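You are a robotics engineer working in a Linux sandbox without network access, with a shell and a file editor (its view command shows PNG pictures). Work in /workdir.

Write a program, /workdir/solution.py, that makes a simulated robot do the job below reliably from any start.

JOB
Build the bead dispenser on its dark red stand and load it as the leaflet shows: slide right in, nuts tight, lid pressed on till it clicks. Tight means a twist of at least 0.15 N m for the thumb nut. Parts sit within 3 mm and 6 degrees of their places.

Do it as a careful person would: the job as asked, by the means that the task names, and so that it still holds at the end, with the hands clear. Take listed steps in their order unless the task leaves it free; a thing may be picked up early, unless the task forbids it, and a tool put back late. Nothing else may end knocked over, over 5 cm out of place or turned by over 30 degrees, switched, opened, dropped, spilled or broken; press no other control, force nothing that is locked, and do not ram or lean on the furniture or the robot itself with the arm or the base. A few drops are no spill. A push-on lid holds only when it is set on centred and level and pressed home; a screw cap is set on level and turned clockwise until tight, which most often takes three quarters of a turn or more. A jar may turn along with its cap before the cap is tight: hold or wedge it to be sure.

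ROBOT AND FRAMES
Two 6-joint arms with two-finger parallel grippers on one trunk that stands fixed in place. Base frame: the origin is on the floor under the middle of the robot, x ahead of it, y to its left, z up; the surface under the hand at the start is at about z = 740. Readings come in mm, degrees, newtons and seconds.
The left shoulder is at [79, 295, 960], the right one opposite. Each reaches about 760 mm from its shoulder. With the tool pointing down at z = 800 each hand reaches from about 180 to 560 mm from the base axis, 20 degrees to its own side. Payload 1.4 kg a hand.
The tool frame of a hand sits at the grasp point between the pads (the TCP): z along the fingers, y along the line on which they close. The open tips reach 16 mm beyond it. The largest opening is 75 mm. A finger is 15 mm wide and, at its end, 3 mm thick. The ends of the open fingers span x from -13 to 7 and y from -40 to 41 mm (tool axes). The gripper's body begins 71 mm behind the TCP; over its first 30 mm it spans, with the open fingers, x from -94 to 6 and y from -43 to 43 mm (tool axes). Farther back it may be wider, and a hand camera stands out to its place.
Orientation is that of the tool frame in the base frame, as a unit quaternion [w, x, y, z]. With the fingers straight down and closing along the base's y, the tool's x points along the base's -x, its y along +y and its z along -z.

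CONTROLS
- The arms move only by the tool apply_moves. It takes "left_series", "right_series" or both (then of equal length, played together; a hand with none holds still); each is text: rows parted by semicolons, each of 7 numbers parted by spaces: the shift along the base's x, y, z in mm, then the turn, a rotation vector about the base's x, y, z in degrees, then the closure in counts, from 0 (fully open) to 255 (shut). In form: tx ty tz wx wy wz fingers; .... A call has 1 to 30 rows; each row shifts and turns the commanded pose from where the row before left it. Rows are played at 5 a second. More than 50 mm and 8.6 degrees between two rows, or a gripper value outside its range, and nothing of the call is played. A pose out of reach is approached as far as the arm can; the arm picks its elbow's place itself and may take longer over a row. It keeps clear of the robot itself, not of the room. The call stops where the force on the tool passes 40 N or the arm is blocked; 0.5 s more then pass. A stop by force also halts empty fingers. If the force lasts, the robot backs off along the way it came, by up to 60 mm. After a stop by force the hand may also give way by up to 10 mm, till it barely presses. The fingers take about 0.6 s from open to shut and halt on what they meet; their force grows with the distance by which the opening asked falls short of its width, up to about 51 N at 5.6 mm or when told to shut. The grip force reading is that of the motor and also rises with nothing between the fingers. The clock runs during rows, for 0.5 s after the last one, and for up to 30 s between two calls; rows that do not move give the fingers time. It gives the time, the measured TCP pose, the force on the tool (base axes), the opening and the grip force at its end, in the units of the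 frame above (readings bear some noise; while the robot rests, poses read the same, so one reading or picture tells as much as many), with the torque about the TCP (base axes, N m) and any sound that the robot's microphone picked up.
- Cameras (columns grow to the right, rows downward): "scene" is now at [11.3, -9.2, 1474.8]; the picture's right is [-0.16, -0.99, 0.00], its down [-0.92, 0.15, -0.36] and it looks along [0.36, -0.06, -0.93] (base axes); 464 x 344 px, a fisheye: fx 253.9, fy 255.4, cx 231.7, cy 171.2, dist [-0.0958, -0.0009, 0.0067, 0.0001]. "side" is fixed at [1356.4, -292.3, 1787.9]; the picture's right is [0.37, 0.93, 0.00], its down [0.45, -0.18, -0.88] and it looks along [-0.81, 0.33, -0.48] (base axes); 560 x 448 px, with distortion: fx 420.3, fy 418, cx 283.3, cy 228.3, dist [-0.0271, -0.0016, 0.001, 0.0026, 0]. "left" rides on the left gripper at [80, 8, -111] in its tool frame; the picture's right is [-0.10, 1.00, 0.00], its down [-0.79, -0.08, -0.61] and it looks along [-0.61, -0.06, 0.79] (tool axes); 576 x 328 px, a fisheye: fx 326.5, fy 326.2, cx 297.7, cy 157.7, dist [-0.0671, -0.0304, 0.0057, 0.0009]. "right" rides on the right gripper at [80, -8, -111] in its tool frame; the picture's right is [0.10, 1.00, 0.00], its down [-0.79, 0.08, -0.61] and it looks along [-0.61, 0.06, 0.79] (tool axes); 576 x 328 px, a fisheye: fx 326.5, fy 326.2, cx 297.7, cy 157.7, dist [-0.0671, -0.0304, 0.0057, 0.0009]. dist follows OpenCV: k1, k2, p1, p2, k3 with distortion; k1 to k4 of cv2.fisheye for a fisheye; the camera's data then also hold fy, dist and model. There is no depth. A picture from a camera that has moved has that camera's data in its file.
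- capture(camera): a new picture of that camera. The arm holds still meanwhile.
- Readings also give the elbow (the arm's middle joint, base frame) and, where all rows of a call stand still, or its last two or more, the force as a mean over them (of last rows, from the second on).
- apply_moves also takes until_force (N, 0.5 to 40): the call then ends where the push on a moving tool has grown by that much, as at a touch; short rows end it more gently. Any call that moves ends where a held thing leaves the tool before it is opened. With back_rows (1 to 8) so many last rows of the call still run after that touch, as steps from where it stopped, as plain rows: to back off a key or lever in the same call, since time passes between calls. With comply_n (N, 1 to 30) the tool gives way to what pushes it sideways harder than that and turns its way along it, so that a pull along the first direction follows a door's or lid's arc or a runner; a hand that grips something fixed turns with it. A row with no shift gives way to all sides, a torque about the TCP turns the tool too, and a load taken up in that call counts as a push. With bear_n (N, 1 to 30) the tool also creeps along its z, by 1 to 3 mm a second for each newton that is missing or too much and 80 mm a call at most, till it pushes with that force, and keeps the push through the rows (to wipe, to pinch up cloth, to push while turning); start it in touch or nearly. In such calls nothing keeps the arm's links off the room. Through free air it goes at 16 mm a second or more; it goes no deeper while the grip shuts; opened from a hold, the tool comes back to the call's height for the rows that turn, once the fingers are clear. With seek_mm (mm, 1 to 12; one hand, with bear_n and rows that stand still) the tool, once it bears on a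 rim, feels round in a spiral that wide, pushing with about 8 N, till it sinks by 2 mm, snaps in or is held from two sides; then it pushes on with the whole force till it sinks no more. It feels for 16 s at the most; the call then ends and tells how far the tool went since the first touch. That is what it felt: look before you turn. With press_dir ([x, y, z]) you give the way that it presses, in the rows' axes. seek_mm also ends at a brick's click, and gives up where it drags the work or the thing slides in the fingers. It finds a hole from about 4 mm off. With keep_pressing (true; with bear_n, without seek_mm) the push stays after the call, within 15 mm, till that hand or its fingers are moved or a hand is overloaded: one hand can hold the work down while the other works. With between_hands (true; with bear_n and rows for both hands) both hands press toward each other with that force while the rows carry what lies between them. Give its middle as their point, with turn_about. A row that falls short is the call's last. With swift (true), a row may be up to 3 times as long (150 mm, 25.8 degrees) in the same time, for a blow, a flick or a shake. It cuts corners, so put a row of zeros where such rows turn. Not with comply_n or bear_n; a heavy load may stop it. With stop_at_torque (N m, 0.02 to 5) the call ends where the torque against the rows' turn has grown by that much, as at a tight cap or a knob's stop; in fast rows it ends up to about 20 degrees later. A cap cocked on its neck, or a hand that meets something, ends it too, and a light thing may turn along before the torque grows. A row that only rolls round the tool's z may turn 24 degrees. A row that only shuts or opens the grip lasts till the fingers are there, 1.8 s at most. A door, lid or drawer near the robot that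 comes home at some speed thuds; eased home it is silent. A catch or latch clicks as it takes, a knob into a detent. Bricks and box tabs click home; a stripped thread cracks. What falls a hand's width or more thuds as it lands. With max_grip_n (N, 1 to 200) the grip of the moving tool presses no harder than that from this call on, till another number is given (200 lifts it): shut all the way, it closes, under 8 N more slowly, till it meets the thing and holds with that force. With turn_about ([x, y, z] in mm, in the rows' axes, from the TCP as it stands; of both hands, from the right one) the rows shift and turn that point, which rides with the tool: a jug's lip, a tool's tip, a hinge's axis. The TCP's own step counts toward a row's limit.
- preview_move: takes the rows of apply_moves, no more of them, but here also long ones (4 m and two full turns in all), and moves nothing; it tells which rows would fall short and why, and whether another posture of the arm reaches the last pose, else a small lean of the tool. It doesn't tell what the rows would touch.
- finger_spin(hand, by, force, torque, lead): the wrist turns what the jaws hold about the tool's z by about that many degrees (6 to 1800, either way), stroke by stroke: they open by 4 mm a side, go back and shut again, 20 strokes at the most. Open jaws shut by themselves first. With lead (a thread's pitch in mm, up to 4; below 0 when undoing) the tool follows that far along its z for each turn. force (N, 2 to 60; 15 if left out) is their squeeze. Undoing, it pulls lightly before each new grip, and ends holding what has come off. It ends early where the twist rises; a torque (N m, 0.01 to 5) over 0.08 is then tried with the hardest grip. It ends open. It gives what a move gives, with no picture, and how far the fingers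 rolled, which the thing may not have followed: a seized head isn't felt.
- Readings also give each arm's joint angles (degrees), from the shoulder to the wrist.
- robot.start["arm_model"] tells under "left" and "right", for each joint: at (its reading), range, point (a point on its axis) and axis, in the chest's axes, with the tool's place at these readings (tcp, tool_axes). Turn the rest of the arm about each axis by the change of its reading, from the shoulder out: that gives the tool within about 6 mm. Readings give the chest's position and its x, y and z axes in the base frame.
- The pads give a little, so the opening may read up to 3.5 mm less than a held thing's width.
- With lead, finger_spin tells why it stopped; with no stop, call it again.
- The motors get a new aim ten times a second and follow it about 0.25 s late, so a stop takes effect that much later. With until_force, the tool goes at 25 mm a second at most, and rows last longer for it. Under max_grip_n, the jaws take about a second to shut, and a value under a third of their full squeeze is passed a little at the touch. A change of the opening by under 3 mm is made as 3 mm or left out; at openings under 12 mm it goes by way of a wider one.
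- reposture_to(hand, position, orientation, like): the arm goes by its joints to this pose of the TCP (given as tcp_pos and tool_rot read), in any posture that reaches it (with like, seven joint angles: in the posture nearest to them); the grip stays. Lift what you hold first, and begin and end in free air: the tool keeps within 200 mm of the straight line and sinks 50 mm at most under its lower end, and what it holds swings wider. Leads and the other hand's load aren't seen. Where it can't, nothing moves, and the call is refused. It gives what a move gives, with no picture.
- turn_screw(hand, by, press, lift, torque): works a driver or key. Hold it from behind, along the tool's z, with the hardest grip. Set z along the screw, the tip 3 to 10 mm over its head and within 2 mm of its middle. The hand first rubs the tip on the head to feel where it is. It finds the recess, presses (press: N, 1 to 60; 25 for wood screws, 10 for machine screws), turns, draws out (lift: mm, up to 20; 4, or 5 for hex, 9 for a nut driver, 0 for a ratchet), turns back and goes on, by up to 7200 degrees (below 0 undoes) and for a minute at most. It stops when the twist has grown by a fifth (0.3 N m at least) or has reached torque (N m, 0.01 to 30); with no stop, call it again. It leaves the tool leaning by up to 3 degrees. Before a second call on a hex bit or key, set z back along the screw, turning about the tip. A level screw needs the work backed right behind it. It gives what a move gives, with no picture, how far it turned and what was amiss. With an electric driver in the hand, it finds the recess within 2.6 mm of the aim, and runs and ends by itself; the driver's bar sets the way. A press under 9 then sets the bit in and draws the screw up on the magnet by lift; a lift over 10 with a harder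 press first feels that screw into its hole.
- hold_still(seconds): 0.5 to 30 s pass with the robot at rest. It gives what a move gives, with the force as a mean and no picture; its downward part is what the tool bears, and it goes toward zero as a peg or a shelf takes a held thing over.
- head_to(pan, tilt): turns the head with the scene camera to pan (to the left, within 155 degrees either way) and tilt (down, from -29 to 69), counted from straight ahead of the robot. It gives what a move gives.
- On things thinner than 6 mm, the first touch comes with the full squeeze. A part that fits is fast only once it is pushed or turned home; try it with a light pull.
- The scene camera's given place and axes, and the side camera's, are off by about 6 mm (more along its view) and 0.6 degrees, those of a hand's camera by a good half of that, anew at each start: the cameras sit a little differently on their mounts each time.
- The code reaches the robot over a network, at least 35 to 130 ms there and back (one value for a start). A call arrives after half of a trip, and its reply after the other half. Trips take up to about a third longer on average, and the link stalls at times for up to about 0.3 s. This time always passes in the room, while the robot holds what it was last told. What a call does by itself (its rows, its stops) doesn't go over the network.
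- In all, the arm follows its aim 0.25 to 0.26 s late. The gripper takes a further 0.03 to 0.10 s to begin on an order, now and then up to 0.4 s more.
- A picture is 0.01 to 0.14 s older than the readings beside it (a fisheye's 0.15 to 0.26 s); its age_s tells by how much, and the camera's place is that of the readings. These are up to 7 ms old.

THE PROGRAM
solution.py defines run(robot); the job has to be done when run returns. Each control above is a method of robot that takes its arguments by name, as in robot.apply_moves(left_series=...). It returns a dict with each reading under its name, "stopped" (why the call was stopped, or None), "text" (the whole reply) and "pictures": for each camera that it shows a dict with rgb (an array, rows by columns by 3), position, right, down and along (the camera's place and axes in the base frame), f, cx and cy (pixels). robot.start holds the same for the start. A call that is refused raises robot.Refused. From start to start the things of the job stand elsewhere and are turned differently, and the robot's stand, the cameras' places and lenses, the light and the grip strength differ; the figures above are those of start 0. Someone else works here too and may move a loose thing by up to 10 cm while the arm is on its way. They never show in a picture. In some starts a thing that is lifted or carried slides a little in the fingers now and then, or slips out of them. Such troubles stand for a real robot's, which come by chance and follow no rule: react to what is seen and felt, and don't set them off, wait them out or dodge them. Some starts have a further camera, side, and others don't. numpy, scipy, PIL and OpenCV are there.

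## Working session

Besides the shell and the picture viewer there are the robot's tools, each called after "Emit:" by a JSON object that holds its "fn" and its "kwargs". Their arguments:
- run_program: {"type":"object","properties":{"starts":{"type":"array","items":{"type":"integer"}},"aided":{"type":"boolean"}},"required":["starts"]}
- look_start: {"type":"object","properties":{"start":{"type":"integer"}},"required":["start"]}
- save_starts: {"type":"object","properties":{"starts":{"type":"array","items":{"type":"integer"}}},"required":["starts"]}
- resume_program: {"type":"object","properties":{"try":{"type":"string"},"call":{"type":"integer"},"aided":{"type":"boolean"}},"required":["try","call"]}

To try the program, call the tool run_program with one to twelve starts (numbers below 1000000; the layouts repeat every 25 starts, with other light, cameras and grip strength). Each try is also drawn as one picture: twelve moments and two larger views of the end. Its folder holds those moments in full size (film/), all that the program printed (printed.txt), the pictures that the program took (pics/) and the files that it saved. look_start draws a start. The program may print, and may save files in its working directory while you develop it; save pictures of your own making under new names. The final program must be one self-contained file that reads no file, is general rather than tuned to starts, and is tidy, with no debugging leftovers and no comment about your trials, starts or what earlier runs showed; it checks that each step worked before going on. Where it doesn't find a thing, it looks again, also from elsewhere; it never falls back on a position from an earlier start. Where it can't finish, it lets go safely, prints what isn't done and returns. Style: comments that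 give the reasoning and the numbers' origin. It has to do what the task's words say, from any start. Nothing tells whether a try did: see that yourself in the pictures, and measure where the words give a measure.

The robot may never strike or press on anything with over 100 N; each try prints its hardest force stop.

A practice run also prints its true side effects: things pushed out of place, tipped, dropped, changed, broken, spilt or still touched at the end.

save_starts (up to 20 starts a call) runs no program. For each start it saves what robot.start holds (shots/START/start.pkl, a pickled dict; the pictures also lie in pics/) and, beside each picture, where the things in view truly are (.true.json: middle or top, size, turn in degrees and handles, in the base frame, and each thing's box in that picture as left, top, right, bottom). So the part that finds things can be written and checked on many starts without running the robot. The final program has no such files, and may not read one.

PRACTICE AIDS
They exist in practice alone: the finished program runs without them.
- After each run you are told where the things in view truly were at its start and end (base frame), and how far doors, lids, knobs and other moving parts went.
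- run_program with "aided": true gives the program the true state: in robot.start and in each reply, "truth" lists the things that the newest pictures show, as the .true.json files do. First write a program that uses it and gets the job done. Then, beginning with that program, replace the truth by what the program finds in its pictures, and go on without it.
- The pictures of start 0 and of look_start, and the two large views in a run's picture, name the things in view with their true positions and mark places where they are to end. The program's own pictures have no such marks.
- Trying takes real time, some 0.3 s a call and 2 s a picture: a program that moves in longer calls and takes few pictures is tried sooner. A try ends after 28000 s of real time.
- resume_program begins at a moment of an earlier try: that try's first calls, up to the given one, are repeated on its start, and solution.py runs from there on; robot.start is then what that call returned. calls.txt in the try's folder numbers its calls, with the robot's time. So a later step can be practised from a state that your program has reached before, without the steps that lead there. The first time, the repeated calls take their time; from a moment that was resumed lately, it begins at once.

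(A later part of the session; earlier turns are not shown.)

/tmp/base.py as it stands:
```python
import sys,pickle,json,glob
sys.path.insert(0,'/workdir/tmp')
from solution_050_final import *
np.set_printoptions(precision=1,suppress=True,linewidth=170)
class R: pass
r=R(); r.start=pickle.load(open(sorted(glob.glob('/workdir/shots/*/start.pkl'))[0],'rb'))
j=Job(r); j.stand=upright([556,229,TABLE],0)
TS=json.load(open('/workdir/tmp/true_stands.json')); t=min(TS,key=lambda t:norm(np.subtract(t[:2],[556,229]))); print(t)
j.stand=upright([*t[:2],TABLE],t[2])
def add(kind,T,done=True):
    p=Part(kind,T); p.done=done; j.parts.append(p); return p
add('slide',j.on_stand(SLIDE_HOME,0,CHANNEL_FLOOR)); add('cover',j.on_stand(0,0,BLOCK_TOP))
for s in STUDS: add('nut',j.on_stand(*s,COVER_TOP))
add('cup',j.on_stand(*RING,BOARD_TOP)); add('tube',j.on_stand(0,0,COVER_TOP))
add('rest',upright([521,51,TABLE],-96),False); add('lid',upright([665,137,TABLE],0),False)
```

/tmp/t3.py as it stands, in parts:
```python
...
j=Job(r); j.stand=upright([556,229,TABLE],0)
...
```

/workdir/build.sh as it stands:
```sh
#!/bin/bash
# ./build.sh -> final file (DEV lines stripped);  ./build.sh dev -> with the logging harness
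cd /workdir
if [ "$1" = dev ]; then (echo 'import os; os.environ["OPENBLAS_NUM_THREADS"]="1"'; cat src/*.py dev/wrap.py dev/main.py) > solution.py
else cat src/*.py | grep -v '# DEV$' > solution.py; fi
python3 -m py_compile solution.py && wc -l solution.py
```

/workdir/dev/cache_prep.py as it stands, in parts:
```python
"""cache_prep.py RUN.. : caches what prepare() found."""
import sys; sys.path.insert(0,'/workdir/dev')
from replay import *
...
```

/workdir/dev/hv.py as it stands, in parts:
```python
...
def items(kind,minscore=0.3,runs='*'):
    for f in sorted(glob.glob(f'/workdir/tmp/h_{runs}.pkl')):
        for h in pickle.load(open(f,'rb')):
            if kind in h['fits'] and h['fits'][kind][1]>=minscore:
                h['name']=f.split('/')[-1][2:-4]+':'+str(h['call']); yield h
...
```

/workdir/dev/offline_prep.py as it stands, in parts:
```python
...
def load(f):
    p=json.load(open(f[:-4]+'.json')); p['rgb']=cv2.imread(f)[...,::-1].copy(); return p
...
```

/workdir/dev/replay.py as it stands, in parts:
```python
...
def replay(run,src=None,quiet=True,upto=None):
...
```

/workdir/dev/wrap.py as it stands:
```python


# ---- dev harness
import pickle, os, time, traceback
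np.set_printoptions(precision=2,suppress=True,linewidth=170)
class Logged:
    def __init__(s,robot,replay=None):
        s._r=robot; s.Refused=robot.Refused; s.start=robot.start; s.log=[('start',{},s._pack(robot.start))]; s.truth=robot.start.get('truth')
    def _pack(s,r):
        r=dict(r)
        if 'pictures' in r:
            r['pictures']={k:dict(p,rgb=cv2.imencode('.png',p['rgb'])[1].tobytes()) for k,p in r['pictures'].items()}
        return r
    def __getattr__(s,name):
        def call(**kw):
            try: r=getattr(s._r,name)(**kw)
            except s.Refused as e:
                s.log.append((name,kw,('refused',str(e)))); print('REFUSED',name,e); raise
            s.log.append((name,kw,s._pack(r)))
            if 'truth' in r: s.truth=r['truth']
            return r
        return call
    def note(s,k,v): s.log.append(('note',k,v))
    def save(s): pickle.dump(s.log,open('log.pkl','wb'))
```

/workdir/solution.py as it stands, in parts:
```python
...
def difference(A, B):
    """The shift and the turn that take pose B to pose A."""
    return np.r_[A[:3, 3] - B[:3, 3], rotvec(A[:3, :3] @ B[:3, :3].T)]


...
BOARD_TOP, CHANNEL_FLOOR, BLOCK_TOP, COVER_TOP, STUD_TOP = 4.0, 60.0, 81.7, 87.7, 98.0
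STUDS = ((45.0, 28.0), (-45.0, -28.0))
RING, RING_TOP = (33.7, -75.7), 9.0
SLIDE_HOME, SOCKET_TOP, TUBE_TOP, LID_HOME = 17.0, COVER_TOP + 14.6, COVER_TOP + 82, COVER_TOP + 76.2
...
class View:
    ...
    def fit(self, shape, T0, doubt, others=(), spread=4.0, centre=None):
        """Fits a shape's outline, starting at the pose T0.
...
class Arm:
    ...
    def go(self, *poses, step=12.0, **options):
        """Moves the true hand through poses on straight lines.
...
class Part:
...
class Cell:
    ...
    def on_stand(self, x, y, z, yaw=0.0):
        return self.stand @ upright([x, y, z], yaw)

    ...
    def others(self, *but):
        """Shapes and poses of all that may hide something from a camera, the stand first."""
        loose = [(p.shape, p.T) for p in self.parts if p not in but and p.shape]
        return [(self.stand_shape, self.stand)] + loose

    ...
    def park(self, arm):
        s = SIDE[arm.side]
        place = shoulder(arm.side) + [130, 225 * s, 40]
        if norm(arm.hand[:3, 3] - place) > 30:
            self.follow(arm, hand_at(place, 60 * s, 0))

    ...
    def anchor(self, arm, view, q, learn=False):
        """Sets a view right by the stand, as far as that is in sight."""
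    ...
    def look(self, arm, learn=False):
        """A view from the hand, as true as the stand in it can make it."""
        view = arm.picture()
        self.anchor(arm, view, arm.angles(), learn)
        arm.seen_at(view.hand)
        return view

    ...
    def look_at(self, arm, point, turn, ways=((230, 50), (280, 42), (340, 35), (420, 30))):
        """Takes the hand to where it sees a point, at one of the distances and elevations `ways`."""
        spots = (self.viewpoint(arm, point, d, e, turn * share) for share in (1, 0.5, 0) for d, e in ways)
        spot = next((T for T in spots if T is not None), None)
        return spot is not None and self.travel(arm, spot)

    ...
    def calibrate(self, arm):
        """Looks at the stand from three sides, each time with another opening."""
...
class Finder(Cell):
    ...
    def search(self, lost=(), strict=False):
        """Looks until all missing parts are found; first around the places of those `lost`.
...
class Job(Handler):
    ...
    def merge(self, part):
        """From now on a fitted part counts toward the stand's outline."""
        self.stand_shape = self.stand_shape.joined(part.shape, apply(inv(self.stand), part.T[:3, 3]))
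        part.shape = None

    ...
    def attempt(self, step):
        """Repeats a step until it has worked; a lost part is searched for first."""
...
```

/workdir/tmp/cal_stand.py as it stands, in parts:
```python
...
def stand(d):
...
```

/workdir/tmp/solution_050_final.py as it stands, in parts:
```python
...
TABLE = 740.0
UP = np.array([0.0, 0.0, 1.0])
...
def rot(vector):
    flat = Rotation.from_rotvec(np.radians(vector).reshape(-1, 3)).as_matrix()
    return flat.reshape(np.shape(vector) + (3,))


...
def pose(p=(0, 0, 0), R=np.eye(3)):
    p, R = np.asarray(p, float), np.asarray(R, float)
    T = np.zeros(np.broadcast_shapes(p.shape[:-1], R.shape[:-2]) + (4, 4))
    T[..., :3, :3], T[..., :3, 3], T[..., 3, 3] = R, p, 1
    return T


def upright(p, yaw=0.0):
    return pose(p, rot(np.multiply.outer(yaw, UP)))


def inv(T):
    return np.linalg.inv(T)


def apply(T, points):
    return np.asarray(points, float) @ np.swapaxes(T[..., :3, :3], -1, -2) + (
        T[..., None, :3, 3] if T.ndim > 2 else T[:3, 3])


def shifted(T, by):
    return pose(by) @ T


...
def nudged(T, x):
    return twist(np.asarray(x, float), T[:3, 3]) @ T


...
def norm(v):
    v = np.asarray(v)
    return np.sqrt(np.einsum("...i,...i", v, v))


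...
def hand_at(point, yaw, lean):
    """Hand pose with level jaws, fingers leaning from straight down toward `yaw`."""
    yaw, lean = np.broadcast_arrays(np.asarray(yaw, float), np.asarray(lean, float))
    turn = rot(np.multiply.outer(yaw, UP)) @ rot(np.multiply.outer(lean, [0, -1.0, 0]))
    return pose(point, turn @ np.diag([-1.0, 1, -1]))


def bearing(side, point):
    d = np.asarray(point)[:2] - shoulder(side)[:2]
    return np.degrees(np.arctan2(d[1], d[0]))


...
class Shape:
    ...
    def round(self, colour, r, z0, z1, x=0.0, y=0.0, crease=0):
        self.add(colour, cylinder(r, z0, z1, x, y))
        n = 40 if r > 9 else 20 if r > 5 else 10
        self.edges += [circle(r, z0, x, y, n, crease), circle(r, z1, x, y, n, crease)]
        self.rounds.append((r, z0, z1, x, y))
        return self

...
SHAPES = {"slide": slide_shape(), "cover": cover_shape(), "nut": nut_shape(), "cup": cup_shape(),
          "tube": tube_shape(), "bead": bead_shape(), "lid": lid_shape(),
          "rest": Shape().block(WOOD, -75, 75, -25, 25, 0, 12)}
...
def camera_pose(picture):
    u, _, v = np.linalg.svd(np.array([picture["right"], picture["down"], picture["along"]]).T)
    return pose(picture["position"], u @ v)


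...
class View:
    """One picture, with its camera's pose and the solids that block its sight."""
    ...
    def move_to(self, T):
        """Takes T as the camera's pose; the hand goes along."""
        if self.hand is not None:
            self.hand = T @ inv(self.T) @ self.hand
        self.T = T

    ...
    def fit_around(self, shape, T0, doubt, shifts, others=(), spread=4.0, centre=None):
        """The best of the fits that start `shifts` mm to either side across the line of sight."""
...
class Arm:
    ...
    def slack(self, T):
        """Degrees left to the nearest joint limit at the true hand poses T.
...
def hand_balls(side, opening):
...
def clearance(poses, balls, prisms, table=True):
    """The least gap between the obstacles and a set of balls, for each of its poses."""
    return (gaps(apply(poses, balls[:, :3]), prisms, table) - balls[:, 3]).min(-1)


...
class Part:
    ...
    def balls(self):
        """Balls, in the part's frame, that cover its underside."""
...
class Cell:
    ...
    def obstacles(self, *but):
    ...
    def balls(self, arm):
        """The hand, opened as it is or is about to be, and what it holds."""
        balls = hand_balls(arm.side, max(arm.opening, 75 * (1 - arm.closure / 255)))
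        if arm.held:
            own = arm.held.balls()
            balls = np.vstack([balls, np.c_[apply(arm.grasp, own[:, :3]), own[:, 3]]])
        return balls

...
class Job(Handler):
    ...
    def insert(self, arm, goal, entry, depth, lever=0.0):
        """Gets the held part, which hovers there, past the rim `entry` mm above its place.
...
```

```bash
cd /workdir && cat /tmp/base.py > /tmp/t3.py; cat >> /tmp/t3.py <<'E'
j.bare[:]=1; j.bare[0]=-1
lid=j.parts[-1]; arm=j.arms['left']
lid.T=upright([657,188,TABLE],0)
prisms=j.obstacles(lid); balls=hand_balls('left',0); body=balls[balls[:,2]<-35]
W=np.array(list(itertools.product(range(-90,91,10),range(10,81,4),range(-180,180,10))),float)
b=bearing('left',lid.T[:3,3])
Rr=hand_at([0,0,0],b+W[:,0],W[:,1])@upright([0,0,0],W[:,2])
corners=np.array([(6.6,s*2.6,5.5) for s in (1,-1)]+[(-6,s*2.6,8) for s in (1,-1)])
c=apply(Rr,corners); low=c[np.arange(len(W)),c[...,2].argmin(1)]
for phi in list(range(0,360,30))+[None]:
    d=rot(phi*UP)[:,0] if phi is not None else 0*UP; p=lid.T[:3,3]-26*d+9*UP
    T=pose(p-low,Rr[:,:3,:3])
    s=arm.slack(T); ok=np.flatnonzero(s>1); c1=clearance(T[ok],body,prisms)
    c2=np.minimum(clearance(shifted(T[ok],30*d),body,prisms),3*arm.slack(shifted(T[ok],30*d)))
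    k=np.argsort(-c1)[:2]; k2=np.argmax(np.minimum(c1,c2))
    print(phi,len(ok),[(W[ok[i]],c1[i].round(1),c2[i].round(1)) for i in [*k,k2]])
E
time python3 /tmp/t3.py
```

```text
[555, 229.5, -90]
0 4484 [(array([60., 66., 90.]), np.float64(2.2), np.float64(-10.7)), (array([50., 54., 60.]), np.float64(1.2), np.float64(-18.8)), (array([50., 58., 40.]), np.float64(-4.9), np.float64(-3.6))]
30 4247 [(array([50., 50., 50.]), np.float64(6.4), np.float64(-13.7)), (array([50., 54., 50.]), np.float64(5.6), np.float64(-11.6)), (array([50., 54., 40.]), np.float64(0.3), np.float64(-4.2))]
60 3885 [(array([50., 54., 50.]), np.float64(13.0), np.float64(-13.0)), (array([50., 50., 40.]), np.float64(11.5), np.float64(-8.2)), (array([ 50.,  42., 130.]), np.float64(3.9), np.float64(-3.9))]
90 3493 [(array([50., 46.,  0.]), np.float64(7.6), np.float64(-15.5)), (array([50., 46., 10.]), np.float64(5.5), np.float64(-12.7)), (array([-60.,  50.,   0.]), np.float64(-5.9), np.float64(-5.9))]
120 3165 [(array([ 40.,  38., 130.]), np.float64(7.7), np.float64(-13.4)), (array([ 50.,  46., -10.]), np.float64(7.2), np.float64(-16.2)), (array([ 60.,  58., -30.]), np.float64(-3.3), np.float64(-9.2))]
150 2972 [(array([ 50.,  50., -10.]), np.float64(4.9), np.float64(-15.0)), (array([ 50.,  42., -30.]), np.float64(4.8), np.float64(-13.5)), (array([ 60.,  54., -30.]), np.float64(-2.1), np.float64(-10.3))]
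180 2951 [(array([-50.,  50.,   0.]), np.float64(5.3), np.float64(-17.4)), (array([ 0., 26., 80.]), np.float64(3.5), np.float64(-17.0)), (array([ 60.,  54., -30.]), np.float64(-1.5), np.float64(-10.0))]
210 3100 [(array([ -30.,   30., -120.]), np.float64(7.7), np.float64(-18.3)), (array([ -20.,   26., -110.]), np.float64(7.2), np.float64(-22.6)), (array([ 50.,  42., 150.]), np.float64(-2.7), np.float64(-7.9))]
240 3387 [(array([-50.,  50., -10.]), np.float64(3.7), np.float64(-18.0)), (array([-50.,  46.,  10.]), np.float64(3.3), np.float64(-15.8)), (array([ 60.,  50., -10.]), np.float64(-6.1), np.float64(-5.3))]
270 3775 [(array([-50.,  54., -40.]), np.float64(3.0), np.float64(-27.0)), (array([-50.,  50., -30.]), np.float64(1.8), np.float64(-21.1)), (array([-60.,  50.,  10.]), np.float64(-3.5), np.float64(-3.5))]
300 4151 [(array([-50.,  50., -40.]), np.float64(-2.3), np.float64(-28.3)), (array([-50.,  42., -30.]), np.float64(-2.4), np.float64(-23.7)), (array([50., 50., 30.]), np.float64(-9.8), np.float64(-4.1))]
330 4427 [(array([60., 62., 60.]), np.float64(2.2), np.float64(-10.2)), (array([60., 70., 70.]), np.float64(1.8), np.float64(-10.2)), (array([40., 38.,  0.]), np.float64(-8.5), np.float64(-3.6))]
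None 3641 [(array([50., 62., 40.]), np.float64(-3.3), np.float64(-3.3)), (array([-60.,  50.,  10.]), np.float64(-3.5), np.float64(-3.5)), (array([50., 62., 40.]), np.float64(-3.3), np.float64(-3.3))]
real	0m2.403s
user	0m2.463s
sys	0m0.116s
```

```bash
cd /workdir && python3 - <<'E'
import glob
for run in ('050_start214','050_start222'):
    caps=[l.split()[0] for l in open(f'runs/{run}/calls.txt') if 'capture' in l]
    fs=[f.split('/')[-1][:-4] for f in sorted(glob.glob(f'runs/{run}/pics/*.png')) if '/000_' not in f]
    print(run,len(caps),len(fs),[(c,f) for c,f in zip(caps,fs) if 655<int(f[:3])<680])
E
sed -n 120,330p src/c_vision.py; grep -h "left cup" runs/04[0-9]_*/out.txt | cut -c1-150 | head -60
```

```text
050_start214 155 155 [('608', '661_left'), ('612', '665_left'), ('616', '670_right'), ('618', '672_right'), ('620', '674_right'), ('624', '678_right')]
050_start222 143 143 [('603', '657_right'), ('607', '661_right'), ('609', '663_right'), ('611', '665_right'), ('613', '667_right'), ('620', '674_right'), ('625', '679_right')]

    def in_picture(self, edges, T):
        """Pixels and pixel normals of edge samples."""
        local = inv(self.T) @ T
        uv = self.lens.project(apply(local, edges[:, :3]))
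        along = self.lens.project(apply(local, edges[:, :3] + 0.5 * edges[:, 3:6])) - uv
        return uv, along[:, ::-1] * [1, -1] / (norm(along)[:, None] + 1e-9)

    def visible_edges(self, shape, T, around):
        """The edge samples in sight, and the colours due on their two sides."""
        edges, solids, colours, own = self.scene(shape, T, around)
        points = apply(inv(self.T) @ T, edges[:, :3])
        keep = self.lens.shows(points)
        edges, points = edges[keep], points[keep]
        uv, normal = self.in_picture(edges, T)
        rays = self.lens.rays(np.concatenate([uv - 0.6 * normal, uv + 0.6 * normal]))
        hit, distance = (a.reshape(2, -1) for a in first_hits(rays, solids))
        sides, covered = colours[hit], distance < norm(points) - 2.5
        # In sight: one side at least lies open, and nothing else is in front on either.
        keep = ~covered.all(0) & ~(covered & ~own[hit]).any(0) & (sides != HAND).all(0)
        keep &= (sides[0] != sides[1]) | (edges[:, 6] > 0)
        return edges[keep], sides[:, keep]

    def hidden(self, shape, T, others):
        """Whether loose parts hide much of a shape's outline; `others` starts with the stand."""
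        seen, whole = (len(self.visible_edges(shape, T, self.surroundings(some))[0])
                       for some in (others, others[:1]))
        return seen < 0.65 * whole

    def find_edges(self, uv, normal, sides, spread):
        """Offset along its normal, in pixels, of the likeliest edge; and its weight."""
        reach = np.ceil(2.5 * spread + 3)
        steps = np.arange(-reach, reach + 0.1, 0.5)
        grid = uv[:, None] + steps[:, None] * normal[:, None]
        along = 1.2 * (normal[:, ::-1] * [1, -1])[:, None]
        profile = sum(sample(self.mixed, grid + k * along, cv2.INTER_CUBIC) for k in (-1, 0, 1)) / 3
        strength = norm(profile[:, 6:-2] - profile[:, 2:-6])
        strength /= 0.7 * profile[..., 0].mean(1, keepdims=True) + 0.15
        # An edge is likelier where the expected colours lie on the expected sides.
        agree = np.zeros_like(strength)
        for colour in set(sides.ravel()) - {NOTHING, WHITE, CLEAR, BRASS}:
            look = sample(self.looks[colour], grid)
            sign = (sides[1] == colour).astype(float) - (sides[0] == colour)
            agree += sign[:, None] * (look[:, 8:] - look[:, :-8])
        plain = (sides[0] == sides[1]) | np.isin(sides, (WHITE, CLEAR, BRASS)).any(0)
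        agree = np.clip(2 * agree + np.where(plain, 0.7, 0.25)[:, None], 0, 1)
        steps, inner = steps[5:-5], strength[:, 1:-1]
        peak = (inner >= strength[:, :-2]) & (inner > strength[:, 2:])
        merit = peak * ramp(inner, 0.02, 0.4) ** 0.5 * agree[:, 1:-1] * np.exp(-0.5 * (steps / spread) ** 2)
        i, j = np.arange(len(uv)), merit.argmax(1)
        a, b, c = strength[i, j], strength[i, j + 1], strength[i, j + 2]
        weight = ramp(b, 0.03, 0.12) * agree[i, j + 1] * (merit[i, j] > 0)
        offset = steps[j] + 0.25 * (a - c) / np.minimum(a - 2 * b + c, -1e-6)
        return np.where(weight > 0, offset, 0), weight

    def fit(self, shape, T0, doubt, others=(), spread=4.0, centre=None):
        """Fits a shape's outline, starting at the pose T0.

        `doubt` gives the standard deviations of T0 along and about the base
        axes (turning about `centre`), or its covariance; `spread` is the likely
        error in pixels.
        """
        centre = T0[:3, 3] if centre is None else centre
        prior = np.linalg.inv(doubt if np.ndim(doubt) > 1 else np.diag(np.square(doubt)))
        around, x, T = self.surroundings(others), np.zeros(6), T0
        spreads = [s for s in (16, 11, 8, 5.5, 4, 3, 2) if s <= spread] + [1.5, 1.2, 1.0]
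        for k, s in enumerate(spreads):
            if k % 3 == 0 or k == len(spreads) - 1:
                edges, sides = self.visible_edges(shape, T, around)
            if len(edges) < 8:
                return Fit(T0)
            uv, normal = self.in_picture(edges, T)
            offset, weight = self.find_edges(uv, normal, sides, s)
            points, to_camera = apply(T, edges[:, :3]), inv(self.T)
            moves = [np.broadcast_to(a, points.shape) for a in np.eye(3)]
            moves += [np.cross(np.radians(a), points - centre - x[:3]) for a in np.eye(3)]
            J = np.stack([((self.lens.project(apply(to_camera, points + 0.01 * m)) - uv) * normal).sum(1)
                          for m in moves], 1) / 0.01
            step = np.zeros(6)
            for width in (2, 0.5, 0.5, 0.5, 0.5):
                # Cauchy weights let stray edges fade; a sample is good to about s pixels.
                w = weight / (1 + ((offset - J @ step) / (width * s)) ** 2) / s ** 2
                H = J.T @ (J * w[:, None]) + prior
                step = np.linalg.solve(H, J.T @ (w * offset) - prior @ x)
            x = x + step
            T = twist(x, centre) @ T0
        score = (weight * (np.abs(offset - J @ step) < 0.9)).mean()
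        return Fit(T, score, len(edges), np.linalg.inv(H))

    def fit_around(self, shape, T0, doubt, shifts, others=(), spread=4.0, centre=None):
        """The best of the fits that start `shifts` mm to either side across the line of sight."""
        best = Fit(T0)
        for a, b in sorted(itertools.product(shifts, shifts), key=norm):
            start = shifted(T0, self.T[:3, :2] @ [a, b])
            found = self.fit(shape, start, doubt, others, spread, centre)
            if found.score * found.count ** 0.5 > 1.03 * best.score * best.count ** 0.5:
                best = found
            if best.score > 0.8:
                break
        return best

    def colour_match(self, shape, T, colour, others=()):
        """How much the shape's visible area looks like `colour`, how much the band
        around it does, and which share of the area is in sight."""
        edges, solids, colours, own = self.scene(shape, T, self.surroundings(others))
        uv = self.lens.project(apply(inv(self.T) @ T, edges[:, :3]))
        low, high = uv.min(0), uv.max(0)
        pad = 0.12 * (high - low).max() + 2
        grid = np.stack(np.meshgrid(*np.linspace(low - pad, high + pad, 26).T), -1)
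        rays = self.lens.rays(grid.reshape(-1, 2))
        alone = first_hits(rays, solids[own[:-1]])[0]
        hit, shown = first_hits(rays, solids)[0], self.lens.shows(rays, 1)
        look = sample(self.looks[colour], grid).ravel()
        inside = shown & own[hit] & (colours[hit] == colour)
        outside = shown & (alone < 0) & ~np.isin(colours[hit], (colour, HAND))
        return (look[inside].sum() / max(inside.sum(), 1), look[outside].sum() / max(outside.sum(), 1),
                inside.sum() / max((colours[alone] == colour).sum(), 1))

    def expected(self, others):
        """The colour that known things give every fourth pixel; HAND also beyond the lens's rim."""
        solids, colours = self.surroundings(others)
        rays = self.lens.coarse_rays()
        hit = np.array([first_hits(row, solids)[0] for row in rays])
        return np.where(self.lens.shows(rays, 1), np.array(colours + [NOTHING])[hit], HAND)

    def at(self, image, points, shrunk=1):
        """One of the view's images, read where the points show."""
        return sample(image, self.lens.project(apply(inv(self.T), points))[None] / shrunk)[0]

    def on_level(self, uv, z):
        """Where the pixels' rays meet the level z."""
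        rays = self.lens.rays(np.asarray(uv, float)) @ self.T[:3, :3].T
        return self.T[:3, 3] + rays * ((z - self.T[2, 3]) / np.minimum(rays[..., 2:], -1e-3))
  left cup 0.78 84 [ 1.13 -0.44  1.29 -0.17 -0.22  0.  ] TRUE [-22.2 -54.2   1.6] tilt 0 #485
  left cup 0.87 85 [ 0.22 -0.12  1.04 -0.33  0.6  -0.  ] TRUE [0.3 0.6 1.3] tilt 0 #571
  left cup 0.83 77 [-0.13  0.2   0.45  0.03  0.53 -0.  ] TRUE [0.  0.3 0.8] tilt 0 #543
  left cup 0.83 79 [ 0.73  0.88  1.01  0.87 -0.95  0.  ] TRUE [ 0.5 -0.1  1.3] tilt 0 #518
  left cup 0.82 78 [-0.84 -0.1   0.64 -0.28 -0.34  0.  ]  #653
  left cup 0.75 83 [ 1.1  -0.68  1.03 -0.01 -0.24 -0.  ]  #588
  left cup 0.78 84 [ 1.1  -0.59  1.12 -0.13 -0.11 -0.  ] TRUE [-23.1 -53.3   1.4] tilt 0 #578
  left cup 0.83 79 [-0.86 -0.43  0.81  0.83  0.23  0.  ]  #532
  left cup 0.75 83 [ 1.16 -0.29  0.82 -0.01 -0.29 -0.  ] TRUE [0.5 0.4 1.1] tilt 0 #600
  left cup 0.76 84 [ 0.29 -0.33  1.16 -0.01 -0.36  0.  ] TRUE [-1.  -0.5  1.5] tilt 0 #553
  left cup 0.78 84 [ 0.32  0.34  0.97  0.1  -0.45  0.  ] TRUE [0.9 0.5 1.3] tilt 0 #524
  left cup 0.79 74 [ 1.05 -1.11  0.99 -0.25 -0.33 -0.  ] TRUE [0.3 0.3 1.3] tilt 0 #525
  left cup 0.8 79 [ 1.18 -0.42  1.2  -0.06 -0.14  0.  ] TRUE [-22.2 -54.2   1.5] tilt 0 #507
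  left cup 0.87 88 [-0.34  0.53  1.   -0.81 -0.41 -0.  ] TRUE [ 0.5 -0.1  0.3] tilt 0 #551
  left cup 0.83 81 [-0.83  0.31  0.59 -0.59  0.54  0.  ] TRUE [0.8 0.6 0.9] tilt 0 #571
  left cup 0.83 75 [ 0.91 -0.76  0.98  0.77 -0.89  0.  ] TRUE [0.8 0.4 1.3] tilt 0 #479
  left cup 0.73 84 [-0.25 -0.19  1.23 -0.   -0.1  -0.  ] TRUE [-71.9 -53.    1.5] tilt 0 #510
  left cup 0.82 78 [ 0.67  0.02  0.69 -0.46  0.62  0.  ]  #750
  left cup 0.73 83 [ 0.9   0.23  1.01  0.09 -0.14  0.  ] TRUE [-0.   0.2  1.3] tilt 0 #525
```

```bash
cd /workdir && cat > dev/cupcheck.py <<'E'
def _setup(robot,xy):
    job=Job(robot)
    job.stand=upright([*xy,TABLE],-90)
    for kind,xyz in (('slide',(SLIDE_HOME,0,CHANNEL_FLOOR)),('cover',(0,0,BLOCK_TOP)),('nut',(*STUDS[0],COVER_TOP)),('nut',(*STUDS[1],COVER_TOP))):
        p=Part(kind,job.on_stand(*xyz)); p.done=True; job.parts.append(p); job.merge(p)
    for arm in job.arms.values():
        arm.go(shifted(arm.hand,40*UP)); job.park(arm)
    for arm in job.arms.values(): job.calibrate(arm)
    job.search()
    return job
def _views(job,cup,label):
    place=job.on_stand(*RING,BOARD_TOP); others=job.others(cup)
    for arm in job.arms.values():
        for way in ((230,50),(220,35),(240,22)):
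            for turn in (35,0,-35):
                arm.closure=0
                if not job.look_at(arm,place[:3,3],turn,(way,)): continue
                v=job.look(arm)
                f=v.fit(cup.shape,place,[2,2,1,2,2,.01],others,5.5); g=v.fit(cup.shape,place,[2,2,2,5,5,.01],others,5.5)
                print(label,arm.side,way,turn,'anchor',round(v.anchor.score,2),v.anchor.count,'|',round(f.score,2),f.count,difference(f.T,place)[:5],'|',round(g.score,2),difference(g.T,place)[:5],job.true_error(Part('cup',g.T)))
def _cupcheck(robot):
    job=_setup(robot,(505,79))
    cup=next(p for p in job.parts if p.kind=='cup'); print('cup',difference(cup.T,job.on_stand(*RING,BOARD_TOP)))
    _views(job,cup,'PERCHED')
    job.attempt(job.fit_cup)
    cup=next(p for p in job.parts if p.kind=='cup')
    _views(job,cup,'AFTER')
_run=_cupcheck
E
./build.sh dev; cat dev/cupcheck.py >> solution.py
```

```text
2428 solution.py
```

Emit:
{"fn": "resume_program", "kwargs": {"try": "runs/050_start214", "call": 612, "aided": true}}

```text
start 214: the program ran to its end; ended at 1300 s after 170 calls; force stops 0; side effects: none; picture: runs/051_start214/film.png
truly, at the start (base frame, mm): dispenser slide middle [291.0, 346.0, 759.0], turned 80.0 degrees; dispenser cover middle [555.0, 239.0, 750.0], turned -178.0 degrees; dispenser tube middle [327.0, -252.0, 781.0], turned -106.0 degrees; catch cup middle [606.0, 29.0, 749.0], turned -134.0 degrees; gumball bead middle [517.0, -105.0, 764.0], turned -85.0 degrees; gumball bead middle [522.0, -155.0, 764.0], turned -85.0 degrees; gumball bead middle [547.0, -298.0, 750.0], turned 108.0 degrees; thumb nut middle [332.0, 221.0, 747.0], turned -155.0 degrees; thumb nut middle [329.0, 133.0, 747.0], turned -176.0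 degrees; dispenser lid middle [602.0, -108.0, 746.0], turned 93.0 degrees; capsule cup middle [485.0, -398.0, 754.0], turned -90.0 degrees; puffy flower charm middle [545.0, -484.0, 746.0], turned -60.0 degrees; capsule cup middle [530.0, -326.0, 754.0], turned -90.0 degrees; puffy heart charm middle [555.0, -550.0, 746.0], turned -85.0 degrees; capsule cup middle [565.0, -400.0, 754.0], turned -90.0 degrees; puffy butterfly charm middle [551.0, -610.0, 746.0], turned -78.0 degrees
truly, at the end (base frame, mm): dispenser slide middle [505.0, 63.0, 819.0], turned -90.0 degrees; dispenser cover middle [505.0, 79.0, 832.0], turned 91.0 degrees; dispenser tube middle [327.0, -252.0, 781.0], turned -106.0 degrees; catch cup middle [429.0, 46.0, 753.0], turned -101.0 degrees; gumball bead middle [517.0, -105.0, 764.0], turned -85.0 degrees; gumball bead middle [522.0, -155.0, 764.0], turned -85.0 degrees; gumball bead middle [547.0, -298.0, 750.0], turned 108.0 degrees; thumb nut middle [477.0, 125.0, 834.0], turned 177.0 degrees; thumb nut middle [533.0, 35.0, 834.0], turned -158.0 degrees; dispenser lid middle [602.0, -108.0, 746.0], turned 93.0 degrees; bead rest middle [522.0, -155.0, 747.0], turned -85.0 degrees; capsule cup middle [530.0, -326.0, 754.0], turned -90.0 degrees; dispenser leaflet middle [751.0, -60.0, 873.0], turned -90.0 degrees; capsule cup middle [485.0, -398.0, 754.0], turned -90.0 degrees; capsule cup middle [565.0, -400.0, 754.0], turned -90.0 degrees
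```

```bash
cd /workdir; grep -v "cand\|  low" runs/051_start214/out.txt | sed 's/np.float64//g' | cut -c1-200
```

```text
cup [ 1.43 -0.68  0.9   0.    0.   -0.  ] #39
PERCHED left (230, 50) 35 anchor 0.97 92 | 0.73 79 [ 3.25  0.43  2.79  1.57 -3.55] | 0.88 [ 2.95  0.55  3.97  2.23 -6.8 ] TRUE [ 0.  -0.9  1.2] tilt 8 #41
PERCHED left (230, 50) 0 anchor 0.86 173 | 0.45 83 [ 2.03  0.25  0.7   2.27 -0.53] | 0.71 [ 3.8   0.02  3.54 -0.98 -9.95] TRUE [ 0.  -0.5  0.7] tilt 8 #43
PERCHED left (230, 50) -35 anchor 0.89 176 | 0.77 81 [ 4.18 -0.58  2.21  1.03 -4.47] | 0.85 [ 4.01  0.04  3.22  1.98 -7.18] TRUE [0.5 0.2 0.4] tilt 8 #45
PERCHED left (220, 35) 35 anchor 0.98 98 | 0.53 81 [2.01 0.67 1.02 1.93 0.26] | 0.75 [ 2.24  0.53  4.18  1.52 -9.99] TRUE [-0.1 -2.1  1.3] tilt 8 #47
PERCHED left (220, 35) 0 anchor 0.79 119 | 0.5 82 [ 3.03 -0.12  2.16 -1.42 -3.1 ] | 0.74 [ 2.6   0.84  3.91 -1.56 -7.92] TRUE [-0.9 -1.4  1.1] tilt 8 #49
PERCHED left (220, 35) -35 anchor 0.86 154 | 0.5 82 [ 2.62  0.05  1.42  0.32 -2.23] | 0.78 [ 3.31  0.49  3.51 -1.2  -8.39] TRUE [-0.5 -0.8  0.7] tilt 8 #51
PERCHED left (240, 22) 35 anchor 0.73 265 | 0.61 81 [ 3.14 -0.44  2.84  0.41 -2.22] | 0.72 [ 2.63  0.73  3.9   2.29 -5.4 ] TRUE [-0.2 -0.9  1.2] tilt 8 #53
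PERCHED left (240, 22) 0 anchor 0.75 281 | 0.6 81 [ 3.43 -0.57  2.77  0.54 -1.95] | 0.73 [ 3.18  0.32  3.74  2.09 -5.42] TRUE [ 0.2 -0.4  1. ] tilt 8 #55
PERCHED left (240, 22) -35 anchor 0.87 144 | 0.58 80 [ 3.54 -0.61  2.68  0.31 -2.  ] | 0.77 [ 2.96  1.    3.64  2.98 -5.62] TRUE [-0.3 -0.7  0.9] tilt 8 #57
PERCHED right (230, 50) 35 anchor 0.93 93 | 0.36 84 [ 0.5  -0.52  0.25  1.07 -1.35] | 0.39 [ 2.05  0.13  1.68  4.3  -3.35] TRUE [ 0.8 -1.2 -1.1] tilt 8 #60
PERCHED right (230, 50) 0 anchor 0.95 59 | 0.35 84 [ 0.79 -0.84 -0.05  0.94 -0.69] | 0.37 [ 2.41 -0.38  1.4   2.9  -6.  ] TRUE [ 1.1 -1.3 -1.4] tilt 8 #62
PERCHED right (230, 50) -35 anchor 0.88 93 | 0.5 86 [-1.04 -1.19  0.29 -0.83 -0.05] | 0.87 [ 3.73  0.65  3.54  2.38 -7.1 ] TRUE [-0.1 -0.1  0.8] tilt 8 #64
PERCHED right (220, 35) 35 anchor 0.9 92 | 0.47 81 [ 2.14  0.81  1.39  1.48 -0.86] | 0.72 [ 3.44  0.62  3.56  5.55 -7.8 ] TRUE [ 0.5 -0.5  0.7] tilt 8 #66
PERCHED right (220, 35) 0 anchor 0.98 82 | 0.42 81 [ 2.38  0.19  1.01 -0.71 -0.82] | 0.55 [ 3.08  0.13  3.42  0.92 -5.79] TRUE [ 0.2 -0.6  0.7] tilt 8 #68
PERCHED right (220, 35) -35 anchor 0.86 146 | 0.5 82 [2.21 0.38 0.62 0.66 1.22] | 0.8 [ 3.08  0.49  4.29  1.97 -6.63] TRUE [ 0.  -0.7  1.5] tilt 8 #70
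PERCHED right (240, 22) 35 anchor 0.6 263 | 0.51 73 [ 3.07  2.73  2.4   0.95 -2.2 ] | 0.69 [ 3.74  1.33  3.07  0.41 -6.31] TRUE [-1.1  0.   0.3] tilt 8 #72
PERCHED right (240, 22) 0 anchor 0.79 323 | 0.61 81 [ 3.49  2.16  3.14  0.2  -2.97] | 0.66 [ 2.66  1.06  3.98  0.24 -4.19] TRUE [-0.8 -0.7  1.3] tilt 8 #74
PERCHED right (240, 22) -35 anchor 0.73 328 | 0.57 81 [ 2.71  1.75  2.94  0.3  -1.51] | 0.68 [ 2.18  0.76  4.13  0.83 -4.3 ] TRUE [-0.4 -1.2  1.4] tilt 8 #76
TAKE cup left 6.0 30 95 [430.73  44.62 744.9 ] #76
  refit 0.59 0.59 81 [ 0.41  1.13  5.45  0.09 -0.19  0.  ] #79
  refit 0.47 0.47 80 [ 0.05 -0.1  -0.14  0.1  -0.23  0.  ] #81
  refit 0.41 0.33 82 [-0.01 -0.26 -0.11  0.1  -0.23  0.  ] #83
  closed 41.9 [-0.57  0.49 -1.31] #85
   WIDE 0.39 0.85 [-0.57  0.67 -1.04  3.22 -6.19 -0.  ] #87
   held 0.85 66 [-0.57  0.67 -1.04  3.22 -6.19 -0.  ] anchor 0.91 144 #87
  sight 116 [-5.18 59.78 40.    0.    0.    0.  ] #87
   held 0.77 66 [-0.02  0.06 -0.01  0.06  0.05 -0.  ] anchor 0.83 265 #89
   held 0.83 66 [ 0.05  0.03  0.01  0.03 -0.05  0.  ] anchor 0.97 79 #91
   held 0.85 66 [ 0.01  0.   -0.01  0.02  0.02  0.  ] anchor 0.99 68 #97
  line [ 1.12  0.06 -1.79  0.15  0.11  0.06] TRUE [ 1.2 -0.4  0.5] tilt 0 #97
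   held 0.84 66 [ 0.02 -0.01 -0.01 -0.03 -0.01  0.  ] anchor 0.99 70 #100
  line [ 1.78 -0.51 -0.32  0.04 -0.1   0.12] TRUE [ 0.7 -0.7  1. ] tilt 0 #100
   held 0.83 66 [ 0.02 -0.   -0.01  0.02 -0.01  0.  ] anchor 0.99 70 #102
  line [ 1.87 -0.62 -0.29  0.07 -0.13  0.15] TRUE [ 0.8 -0.7  1. ] tilt 0 #102
   held 0.86 66 [ 0.02 -0.03 -0.01 -0.09 -0.06  0.  ] anchor 1.0 45 #107
  line [ 1.67 -1.25  1.42 -0.09 -0.27  0.19] TRUE [ 1.4 -0.1  0.7] tilt 0 #107
   held 0.84 66 [-0.    0.01 -0.    0.    0.    0.  ] anchor 0.98 44 #111
  line [ 1.23 -0.69  0.46 -0.08  0.13 -0.02] TRUE [ 0.9 -0.5  0.8] tilt 0 #111
   held 0.83 66 [-0.01 -0.03  0.   -0.02  0.03 -0.  ] anchor 1.0 44 #113
  line [ 1.14 -0.64  0.4  -0.11  0.18 -0.03] TRUE [ 0.8 -0.5  0.7] tilt 0 #113
   held 0.8 66 [ 0.04 -0.02  0.   -0.07 -0.12  0.  ] anchor 0.98 41 #121
  PECK [0. 0.] False at [ 0.69 -1.07 -0.59] [-10.8, 5.4, 13.8] TRUE [1.3 0.  0.7] tilt 0 #121
   held 0.69 66 [-0.05  0.01 -0.07  0.08 -0.04 -0.  ] anchor 0.98 40 #126
  PECK [0. 0.] True at [-0.99 -1.59 -3.52] [-8.8, 0.7, 14.3] TRUE [ 0.8 -0.6  0.8] tilt 1 #126
  left cup 0.74 83 [-0.91 -1.01  0.8   0.19 -0.46  0.  ] TRUE [ 1.2 -0.7  1.1] tilt 0 #130
AFTER left (230, 50) 35 anchor 0.97 94 | 0.79 85 [-0.53 -0.77  0.68 -0.16 -0.44] | 0.81 [-0.83 -0.78  0.98 -0.19 -0.36] TRUE [ 0.9 -0.6  1.3] tilt 0 #132
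AFTER left (230, 50) 0 anchor 0.88 172 | 0.71 85 [-0.38 -0.94  0.63 -0.22 -0.39] | 0.72 [-0.64 -0.77  0.94 -0.22 -0.33] TRUE [ 0.9 -0.4  1.2] tilt 0 #134
AFTER left (230, 50) -35 anchor 0.88 175 | 0.69 84 [-0.29 -0.96  0.6  -0.25 -0.26] | 0.71 [-0.58 -0.72  0.97 -0.13 -0.18] TRUE [ 0.9 -0.3  1.3] tilt 0 #136
AFTER left (220, 35) 35 anchor 0.98 99 | 0.73 84 [ 0.01 -0.64  0.8  -0.07  0.07] | 0.73 [-0.52 -0.66  1.1  -0.15  0.22] TRUE [ 0.8 -0.2  1.4] tilt 0 #138
AFTER left (220, 35) 0 anchor 0.82 116 | 0.73 85 [ 0.24 -1.23  0.59 -0.19  0.09] | 0.73 [ 0.02 -1.08  0.74 -0.18  0.18] TRUE [1.3 0.3 1. ] tilt 0 #140
AFTER left (220, 35) -35 anchor 0.87 153 | 0.74 85 [-0.06 -1.58  0.57 -0.26  0.15] | 0.73 [-0.25 -1.35  0.75 -0.22  0.23] TRUE [1.5 0.1 1. ] tilt 0 #142
AFTER left (240, 22) 35 anchor 0.73 263 | 0.67 84 [ 1.36 -2.01  0.74  0.47  0.02] | 0.73 [ 1.2  -1.57  1.53  2.3   2.41] TRUE [2.1 1.9 1.8] tilt 0 #144
AFTER left (240, 22) 0 anchor 0.75 280 | 0.66 84 [ 1.14 -1.76  0.79  0.35 -0.18] | 0.71 [ 1.15 -1.51  1.56  2.1   2.75] TRUE [2.1 1.9 1.8] tilt 0 #146
AFTER left (240, 22) -35 anchor 0.88 138 | 0.65 85 [ 0.19 -1.62  0.67  0.95  0.35] | 0.69 [-0.36 -1.11  1.47  3.61  3.12] TRUE [1.9 0.4 1.7] tilt 0 #148
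AFTER right (230, 50) 35 anchor 0.95 98 | 0.73 84 [-0.36  0.32  0.24  0.33 -0.35] | 0.72 [-0.51 -0.05  0.61  0.16 -0.39] TRUE [ 0.3 -0.3  0.9] tilt 0 #151
AFTER right (230, 50) 0 anchor 0.98 61 | 0.77 84 [-0.03  0.06  0.23  0.12 -0.81] | 0.77 [-0.06  0.01  0.3   0.1  -0.92] TRUE [0.2 0.1 0.6] tilt 0 #153
AFTER right (230, 50) -35 anchor 0.87 95 | 0.79 86 [-0.24 -0.55  0.57 -0.   -0.31] | 0.8 [-0.48 -0.6   0.82 -0.05 -0.24] TRUE [ 0.8 -0.2  1.1] tilt 0 #155
AFTER right (220, 35) 35 anchor 0.9 92 | 0.66 84 [ 0.24  0.86  0.19  0.08 -0.3 ] | 0.64 [ 0.16  0.67  0.3   0.01 -0.35] TRUE [-0.5  0.4  0.6] tilt 0 #157
AFTER right (220, 35) 0 anchor 0.99 75 | 0.72 84 [ 0.6   0.48  0.4   0.06 -0.49] | 0.73 [ 0.41  0.31  0.54  0.02 -0.49] TRUE [-0.1  0.6  0.8] tilt 0 #159
AFTER right (220, 35) -35 anchor 0.84 149 | 0.76 85 [ 0.43 -0.38  0.87 -0.07  0.14] | 0.76 [ 0.03 -0.44  1.12 -0.07  0.26] TRUE [0.6 0.4 1.4] tilt 0 #161
AFTER right (240, 22) 35 anchor 0.72 264 | 0.63 85 [ 0.09  1.6   0.11 -1.61 -0.15] | 0.68 [ 0.14  1.57  0.73 -4.98  0.04] TRUE [-2.2  0.4  1. ] tilt 0 #163
AFTER right (240, 22) 0 anchor 0.75 324 | 0.62 84 [ 0.62  1.96  0.98 -0.2   0.15] | 0.68 [-0.25  0.88  1.49 -4.83  4.3 ] TRUE [-1.5  0.8  1.7] tilt 0 #165
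AFTER right (240, 22) -35 anchor 0.76 328 | 0.63 84 [ 1.23  2.17  0.8  -0.   -0.07] | 0.68 [ 0.29  1.1   1.33 -4.24  4.25] TRUE [-1.6  1.3  1.6] tilt 0 #167
cpu 15.226073703 #167
```

```bash
cd /workdir && cat > dev/cupvar.py <<'E'
import sys,json; sys.path.insert(0,'/workdir/dev')
from replay import *
m,rec,f=replay('runs/051_start214'); globals().update({k:v for k,v in m.__dict__.items() if not k.startswith('__') and k not in('print','run','time')})
def variants(v,place,others):
    shape=SHAPES['cup']; out=[]
    a=v.fit(shape,place,[2,2,1,2,2,.01],others,5.5); out.append(a)
    out.append(v.fit_around(shape,place,[2,2,1,2,2,.01],(-3,0,3),others,5.5))
    starts=[place]+[nudged(place,np.r_[3*d[:2],3,7*np.cross(d,UP)]) for d in rot(np.outer(range(0,360,60),UP))[:,:,0]]
    out.append(max((v.fit(shape,T,[2,2,1,2,2,.01],others,5.5) for T in starts),key=lambda f:f.score))
    return ' | '.join(f'{f.score:.2f} {max(norm(e[:3])/2.5,norm(e[3:])/4.5):.2f} t{norm(e[3:]):.1f}' for f in out for e in [difference(f.T,place)])
for c in sorted(rec):
    r=rec[c]
    if 41<=c<=76 or c>=130:
        shape,place,_,others,T,hand=r['fits'][-1]
        v=View(r['picture'],T,hand,r['opening']); print(c,variants(v,place,others))
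        if c==43: keep=place,others,inv(hand)@T,r
# the picture that the failed run judged by
place,others,mount,r=keep
p=json.load(open('runs/050_start214/pics/665_left.json')); p['rgb']=cv2.imread('runs/050_start214/pics/665_left.png')[...,::-1].copy()
T=camera_pose(p); v=View(p,T,T@inv(mount),52); shape,stand=others[0]
f=v.fit_around(shape,stand,[8,8,5,2,2,3],(-12,-6,0,6,12),others[1:],11,v.hand[:3,3]); print('anchor',f.score,f.count,difference(f.T,stand))
v.move_to(stand@inv(f.T)@v.T); print('665',variants(v,place,others))
E
python3 dev/cupvar.py
```

```text
41 0.73 1.72 t3.9 | 0.82 1.89 t4.8 | 0.89 1.99 t7.5
43 0.45 0.86 t2.3 | 0.80 1.88 t4.0 | 0.86 2.10 t7.8
45 0.77 1.90 t4.6 | 0.82 1.93 t5.2 | 0.85 2.09 t7.7
47 0.53 0.94 t1.9 | 0.79 1.99 t6.3 | 0.81 2.03 t7.2
49 0.50 1.49 t3.4 | 0.81 2.00 t6.0 | 0.82 2.10 t7.2
51 0.50 1.19 t2.3 | 0.59 1.53 t3.1 | 0.81 1.97 t8.7
53 0.61 1.70 t2.3 | 0.72 1.84 t4.3 | 0.71 1.89 t6.3
55 0.60 1.78 t2.0 | 0.75 1.92 t4.5 | 0.77 2.25 t6.8
57 0.58 1.79 t2.0 | 0.62 1.71 t1.6 | 0.71 1.96 t6.8
60 0.36 0.38 t1.7 | 0.62 1.83 t3.0 | 0.71 2.08 t7.9
62 0.35 0.46 t1.2 | 0.69 1.85 t3.3 | 0.71 2.04 t7.6
64 0.50 0.64 t0.8 | 0.79 1.89 t2.9 | 0.88 2.10 t7.7
66 0.47 1.07 t1.7 | 0.51 1.56 t3.5 | 0.76 2.09 t9.4
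68 0.42 1.04 t1.1 | 0.58 1.64 t4.2 | 0.74 2.17 t7.9
70 0.50 0.93 t1.4 | 0.81 2.09 t6.0 | 0.81 2.15 t7.0
72 0.51 1.90 t2.4 | 0.54 1.74 t2.4 | 0.67 2.09 t7.1
74 0.61 2.07 t3.0 | 0.65 1.90 t2.8 | 0.64 2.42 t6.1
76 0.57 1.74 t1.5 | 0.63 1.83 t2.6 | 0.67 2.16 t6.1
130 0.74 0.63 t0.5 | 0.79 0.85 t0.3 | 0.76 1.52 t1.2
132 0.79 0.46 t0.5 | 0.85 0.82 t0.2 | 0.86 1.36 t2.2
134 0.71 0.48 t0.5 | 0.74 0.74 t0.2 | 0.74 1.20 t5.4
136 0.69 0.47 t0.4 | 0.72 0.71 t0.1 | 0.73 1.58 t2.6
138 0.73 0.41 t0.1 | 0.73 0.41 t0.1 | 0.73 0.41 t0.1
140 0.73 0.55 t0.2 | 0.73 0.55 t0.2 | 0.73 0.55 t0.2
142 0.74 0.67 t0.3 | 0.74 0.67 t0.3 | 0.74 0.67 t0.3
144 0.67 1.01 t0.5 | 0.75 0.96 t2.9 | 0.67 1.01 t0.5
146 0.66 0.90 t0.4 | 0.70 0.96 t3.0 | 0.70 1.46 t6.6
148 0.65 0.70 t1.0 | 0.65 0.70 t1.0 | 0.71 1.27 t5.7
151 0.73 0.22 t0.5 | 0.73 0.22 t0.5 | 0.73 0.22 t0.5
153 0.77 0.18 t0.8 | 0.77 0.18 t0.8 | 0.77 0.18 t0.8
155 0.79 0.33 t0.3 | 0.82 0.72 t0.0 | 0.81 1.53 t2.2
157 0.66 0.36 t0.3 | 0.66 0.36 t0.3 | 0.66 0.36 t0.3
159 0.72 0.35 t0.5 | 0.72 0.35 t0.5 | 0.72 0.35 t0.5
161 0.76 0.42 t0.2 | 0.76 0.42 t0.2 | 0.76 0.42 t0.2
163 0.63 0.64 t1.6 | 0.63 0.64 t1.6 | 0.63 0.64 t1.6
165 0.62 0.91 t0.3 | 0.70 1.09 t3.6 | 0.69 1.43 t6.4
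167 0.63 1.05 t0.1 | 0.63 1.05 t0.1 | 0.63 1.49 t6.7
anchor 0.8722956814664475 94 [ 3.94 -1.11 10.74 -1.2  -1.05  1.97]
665 0.59 0.59 t1.9 | 0.64 0.81 t1.7 | 0.83 1.91 t7.1
```

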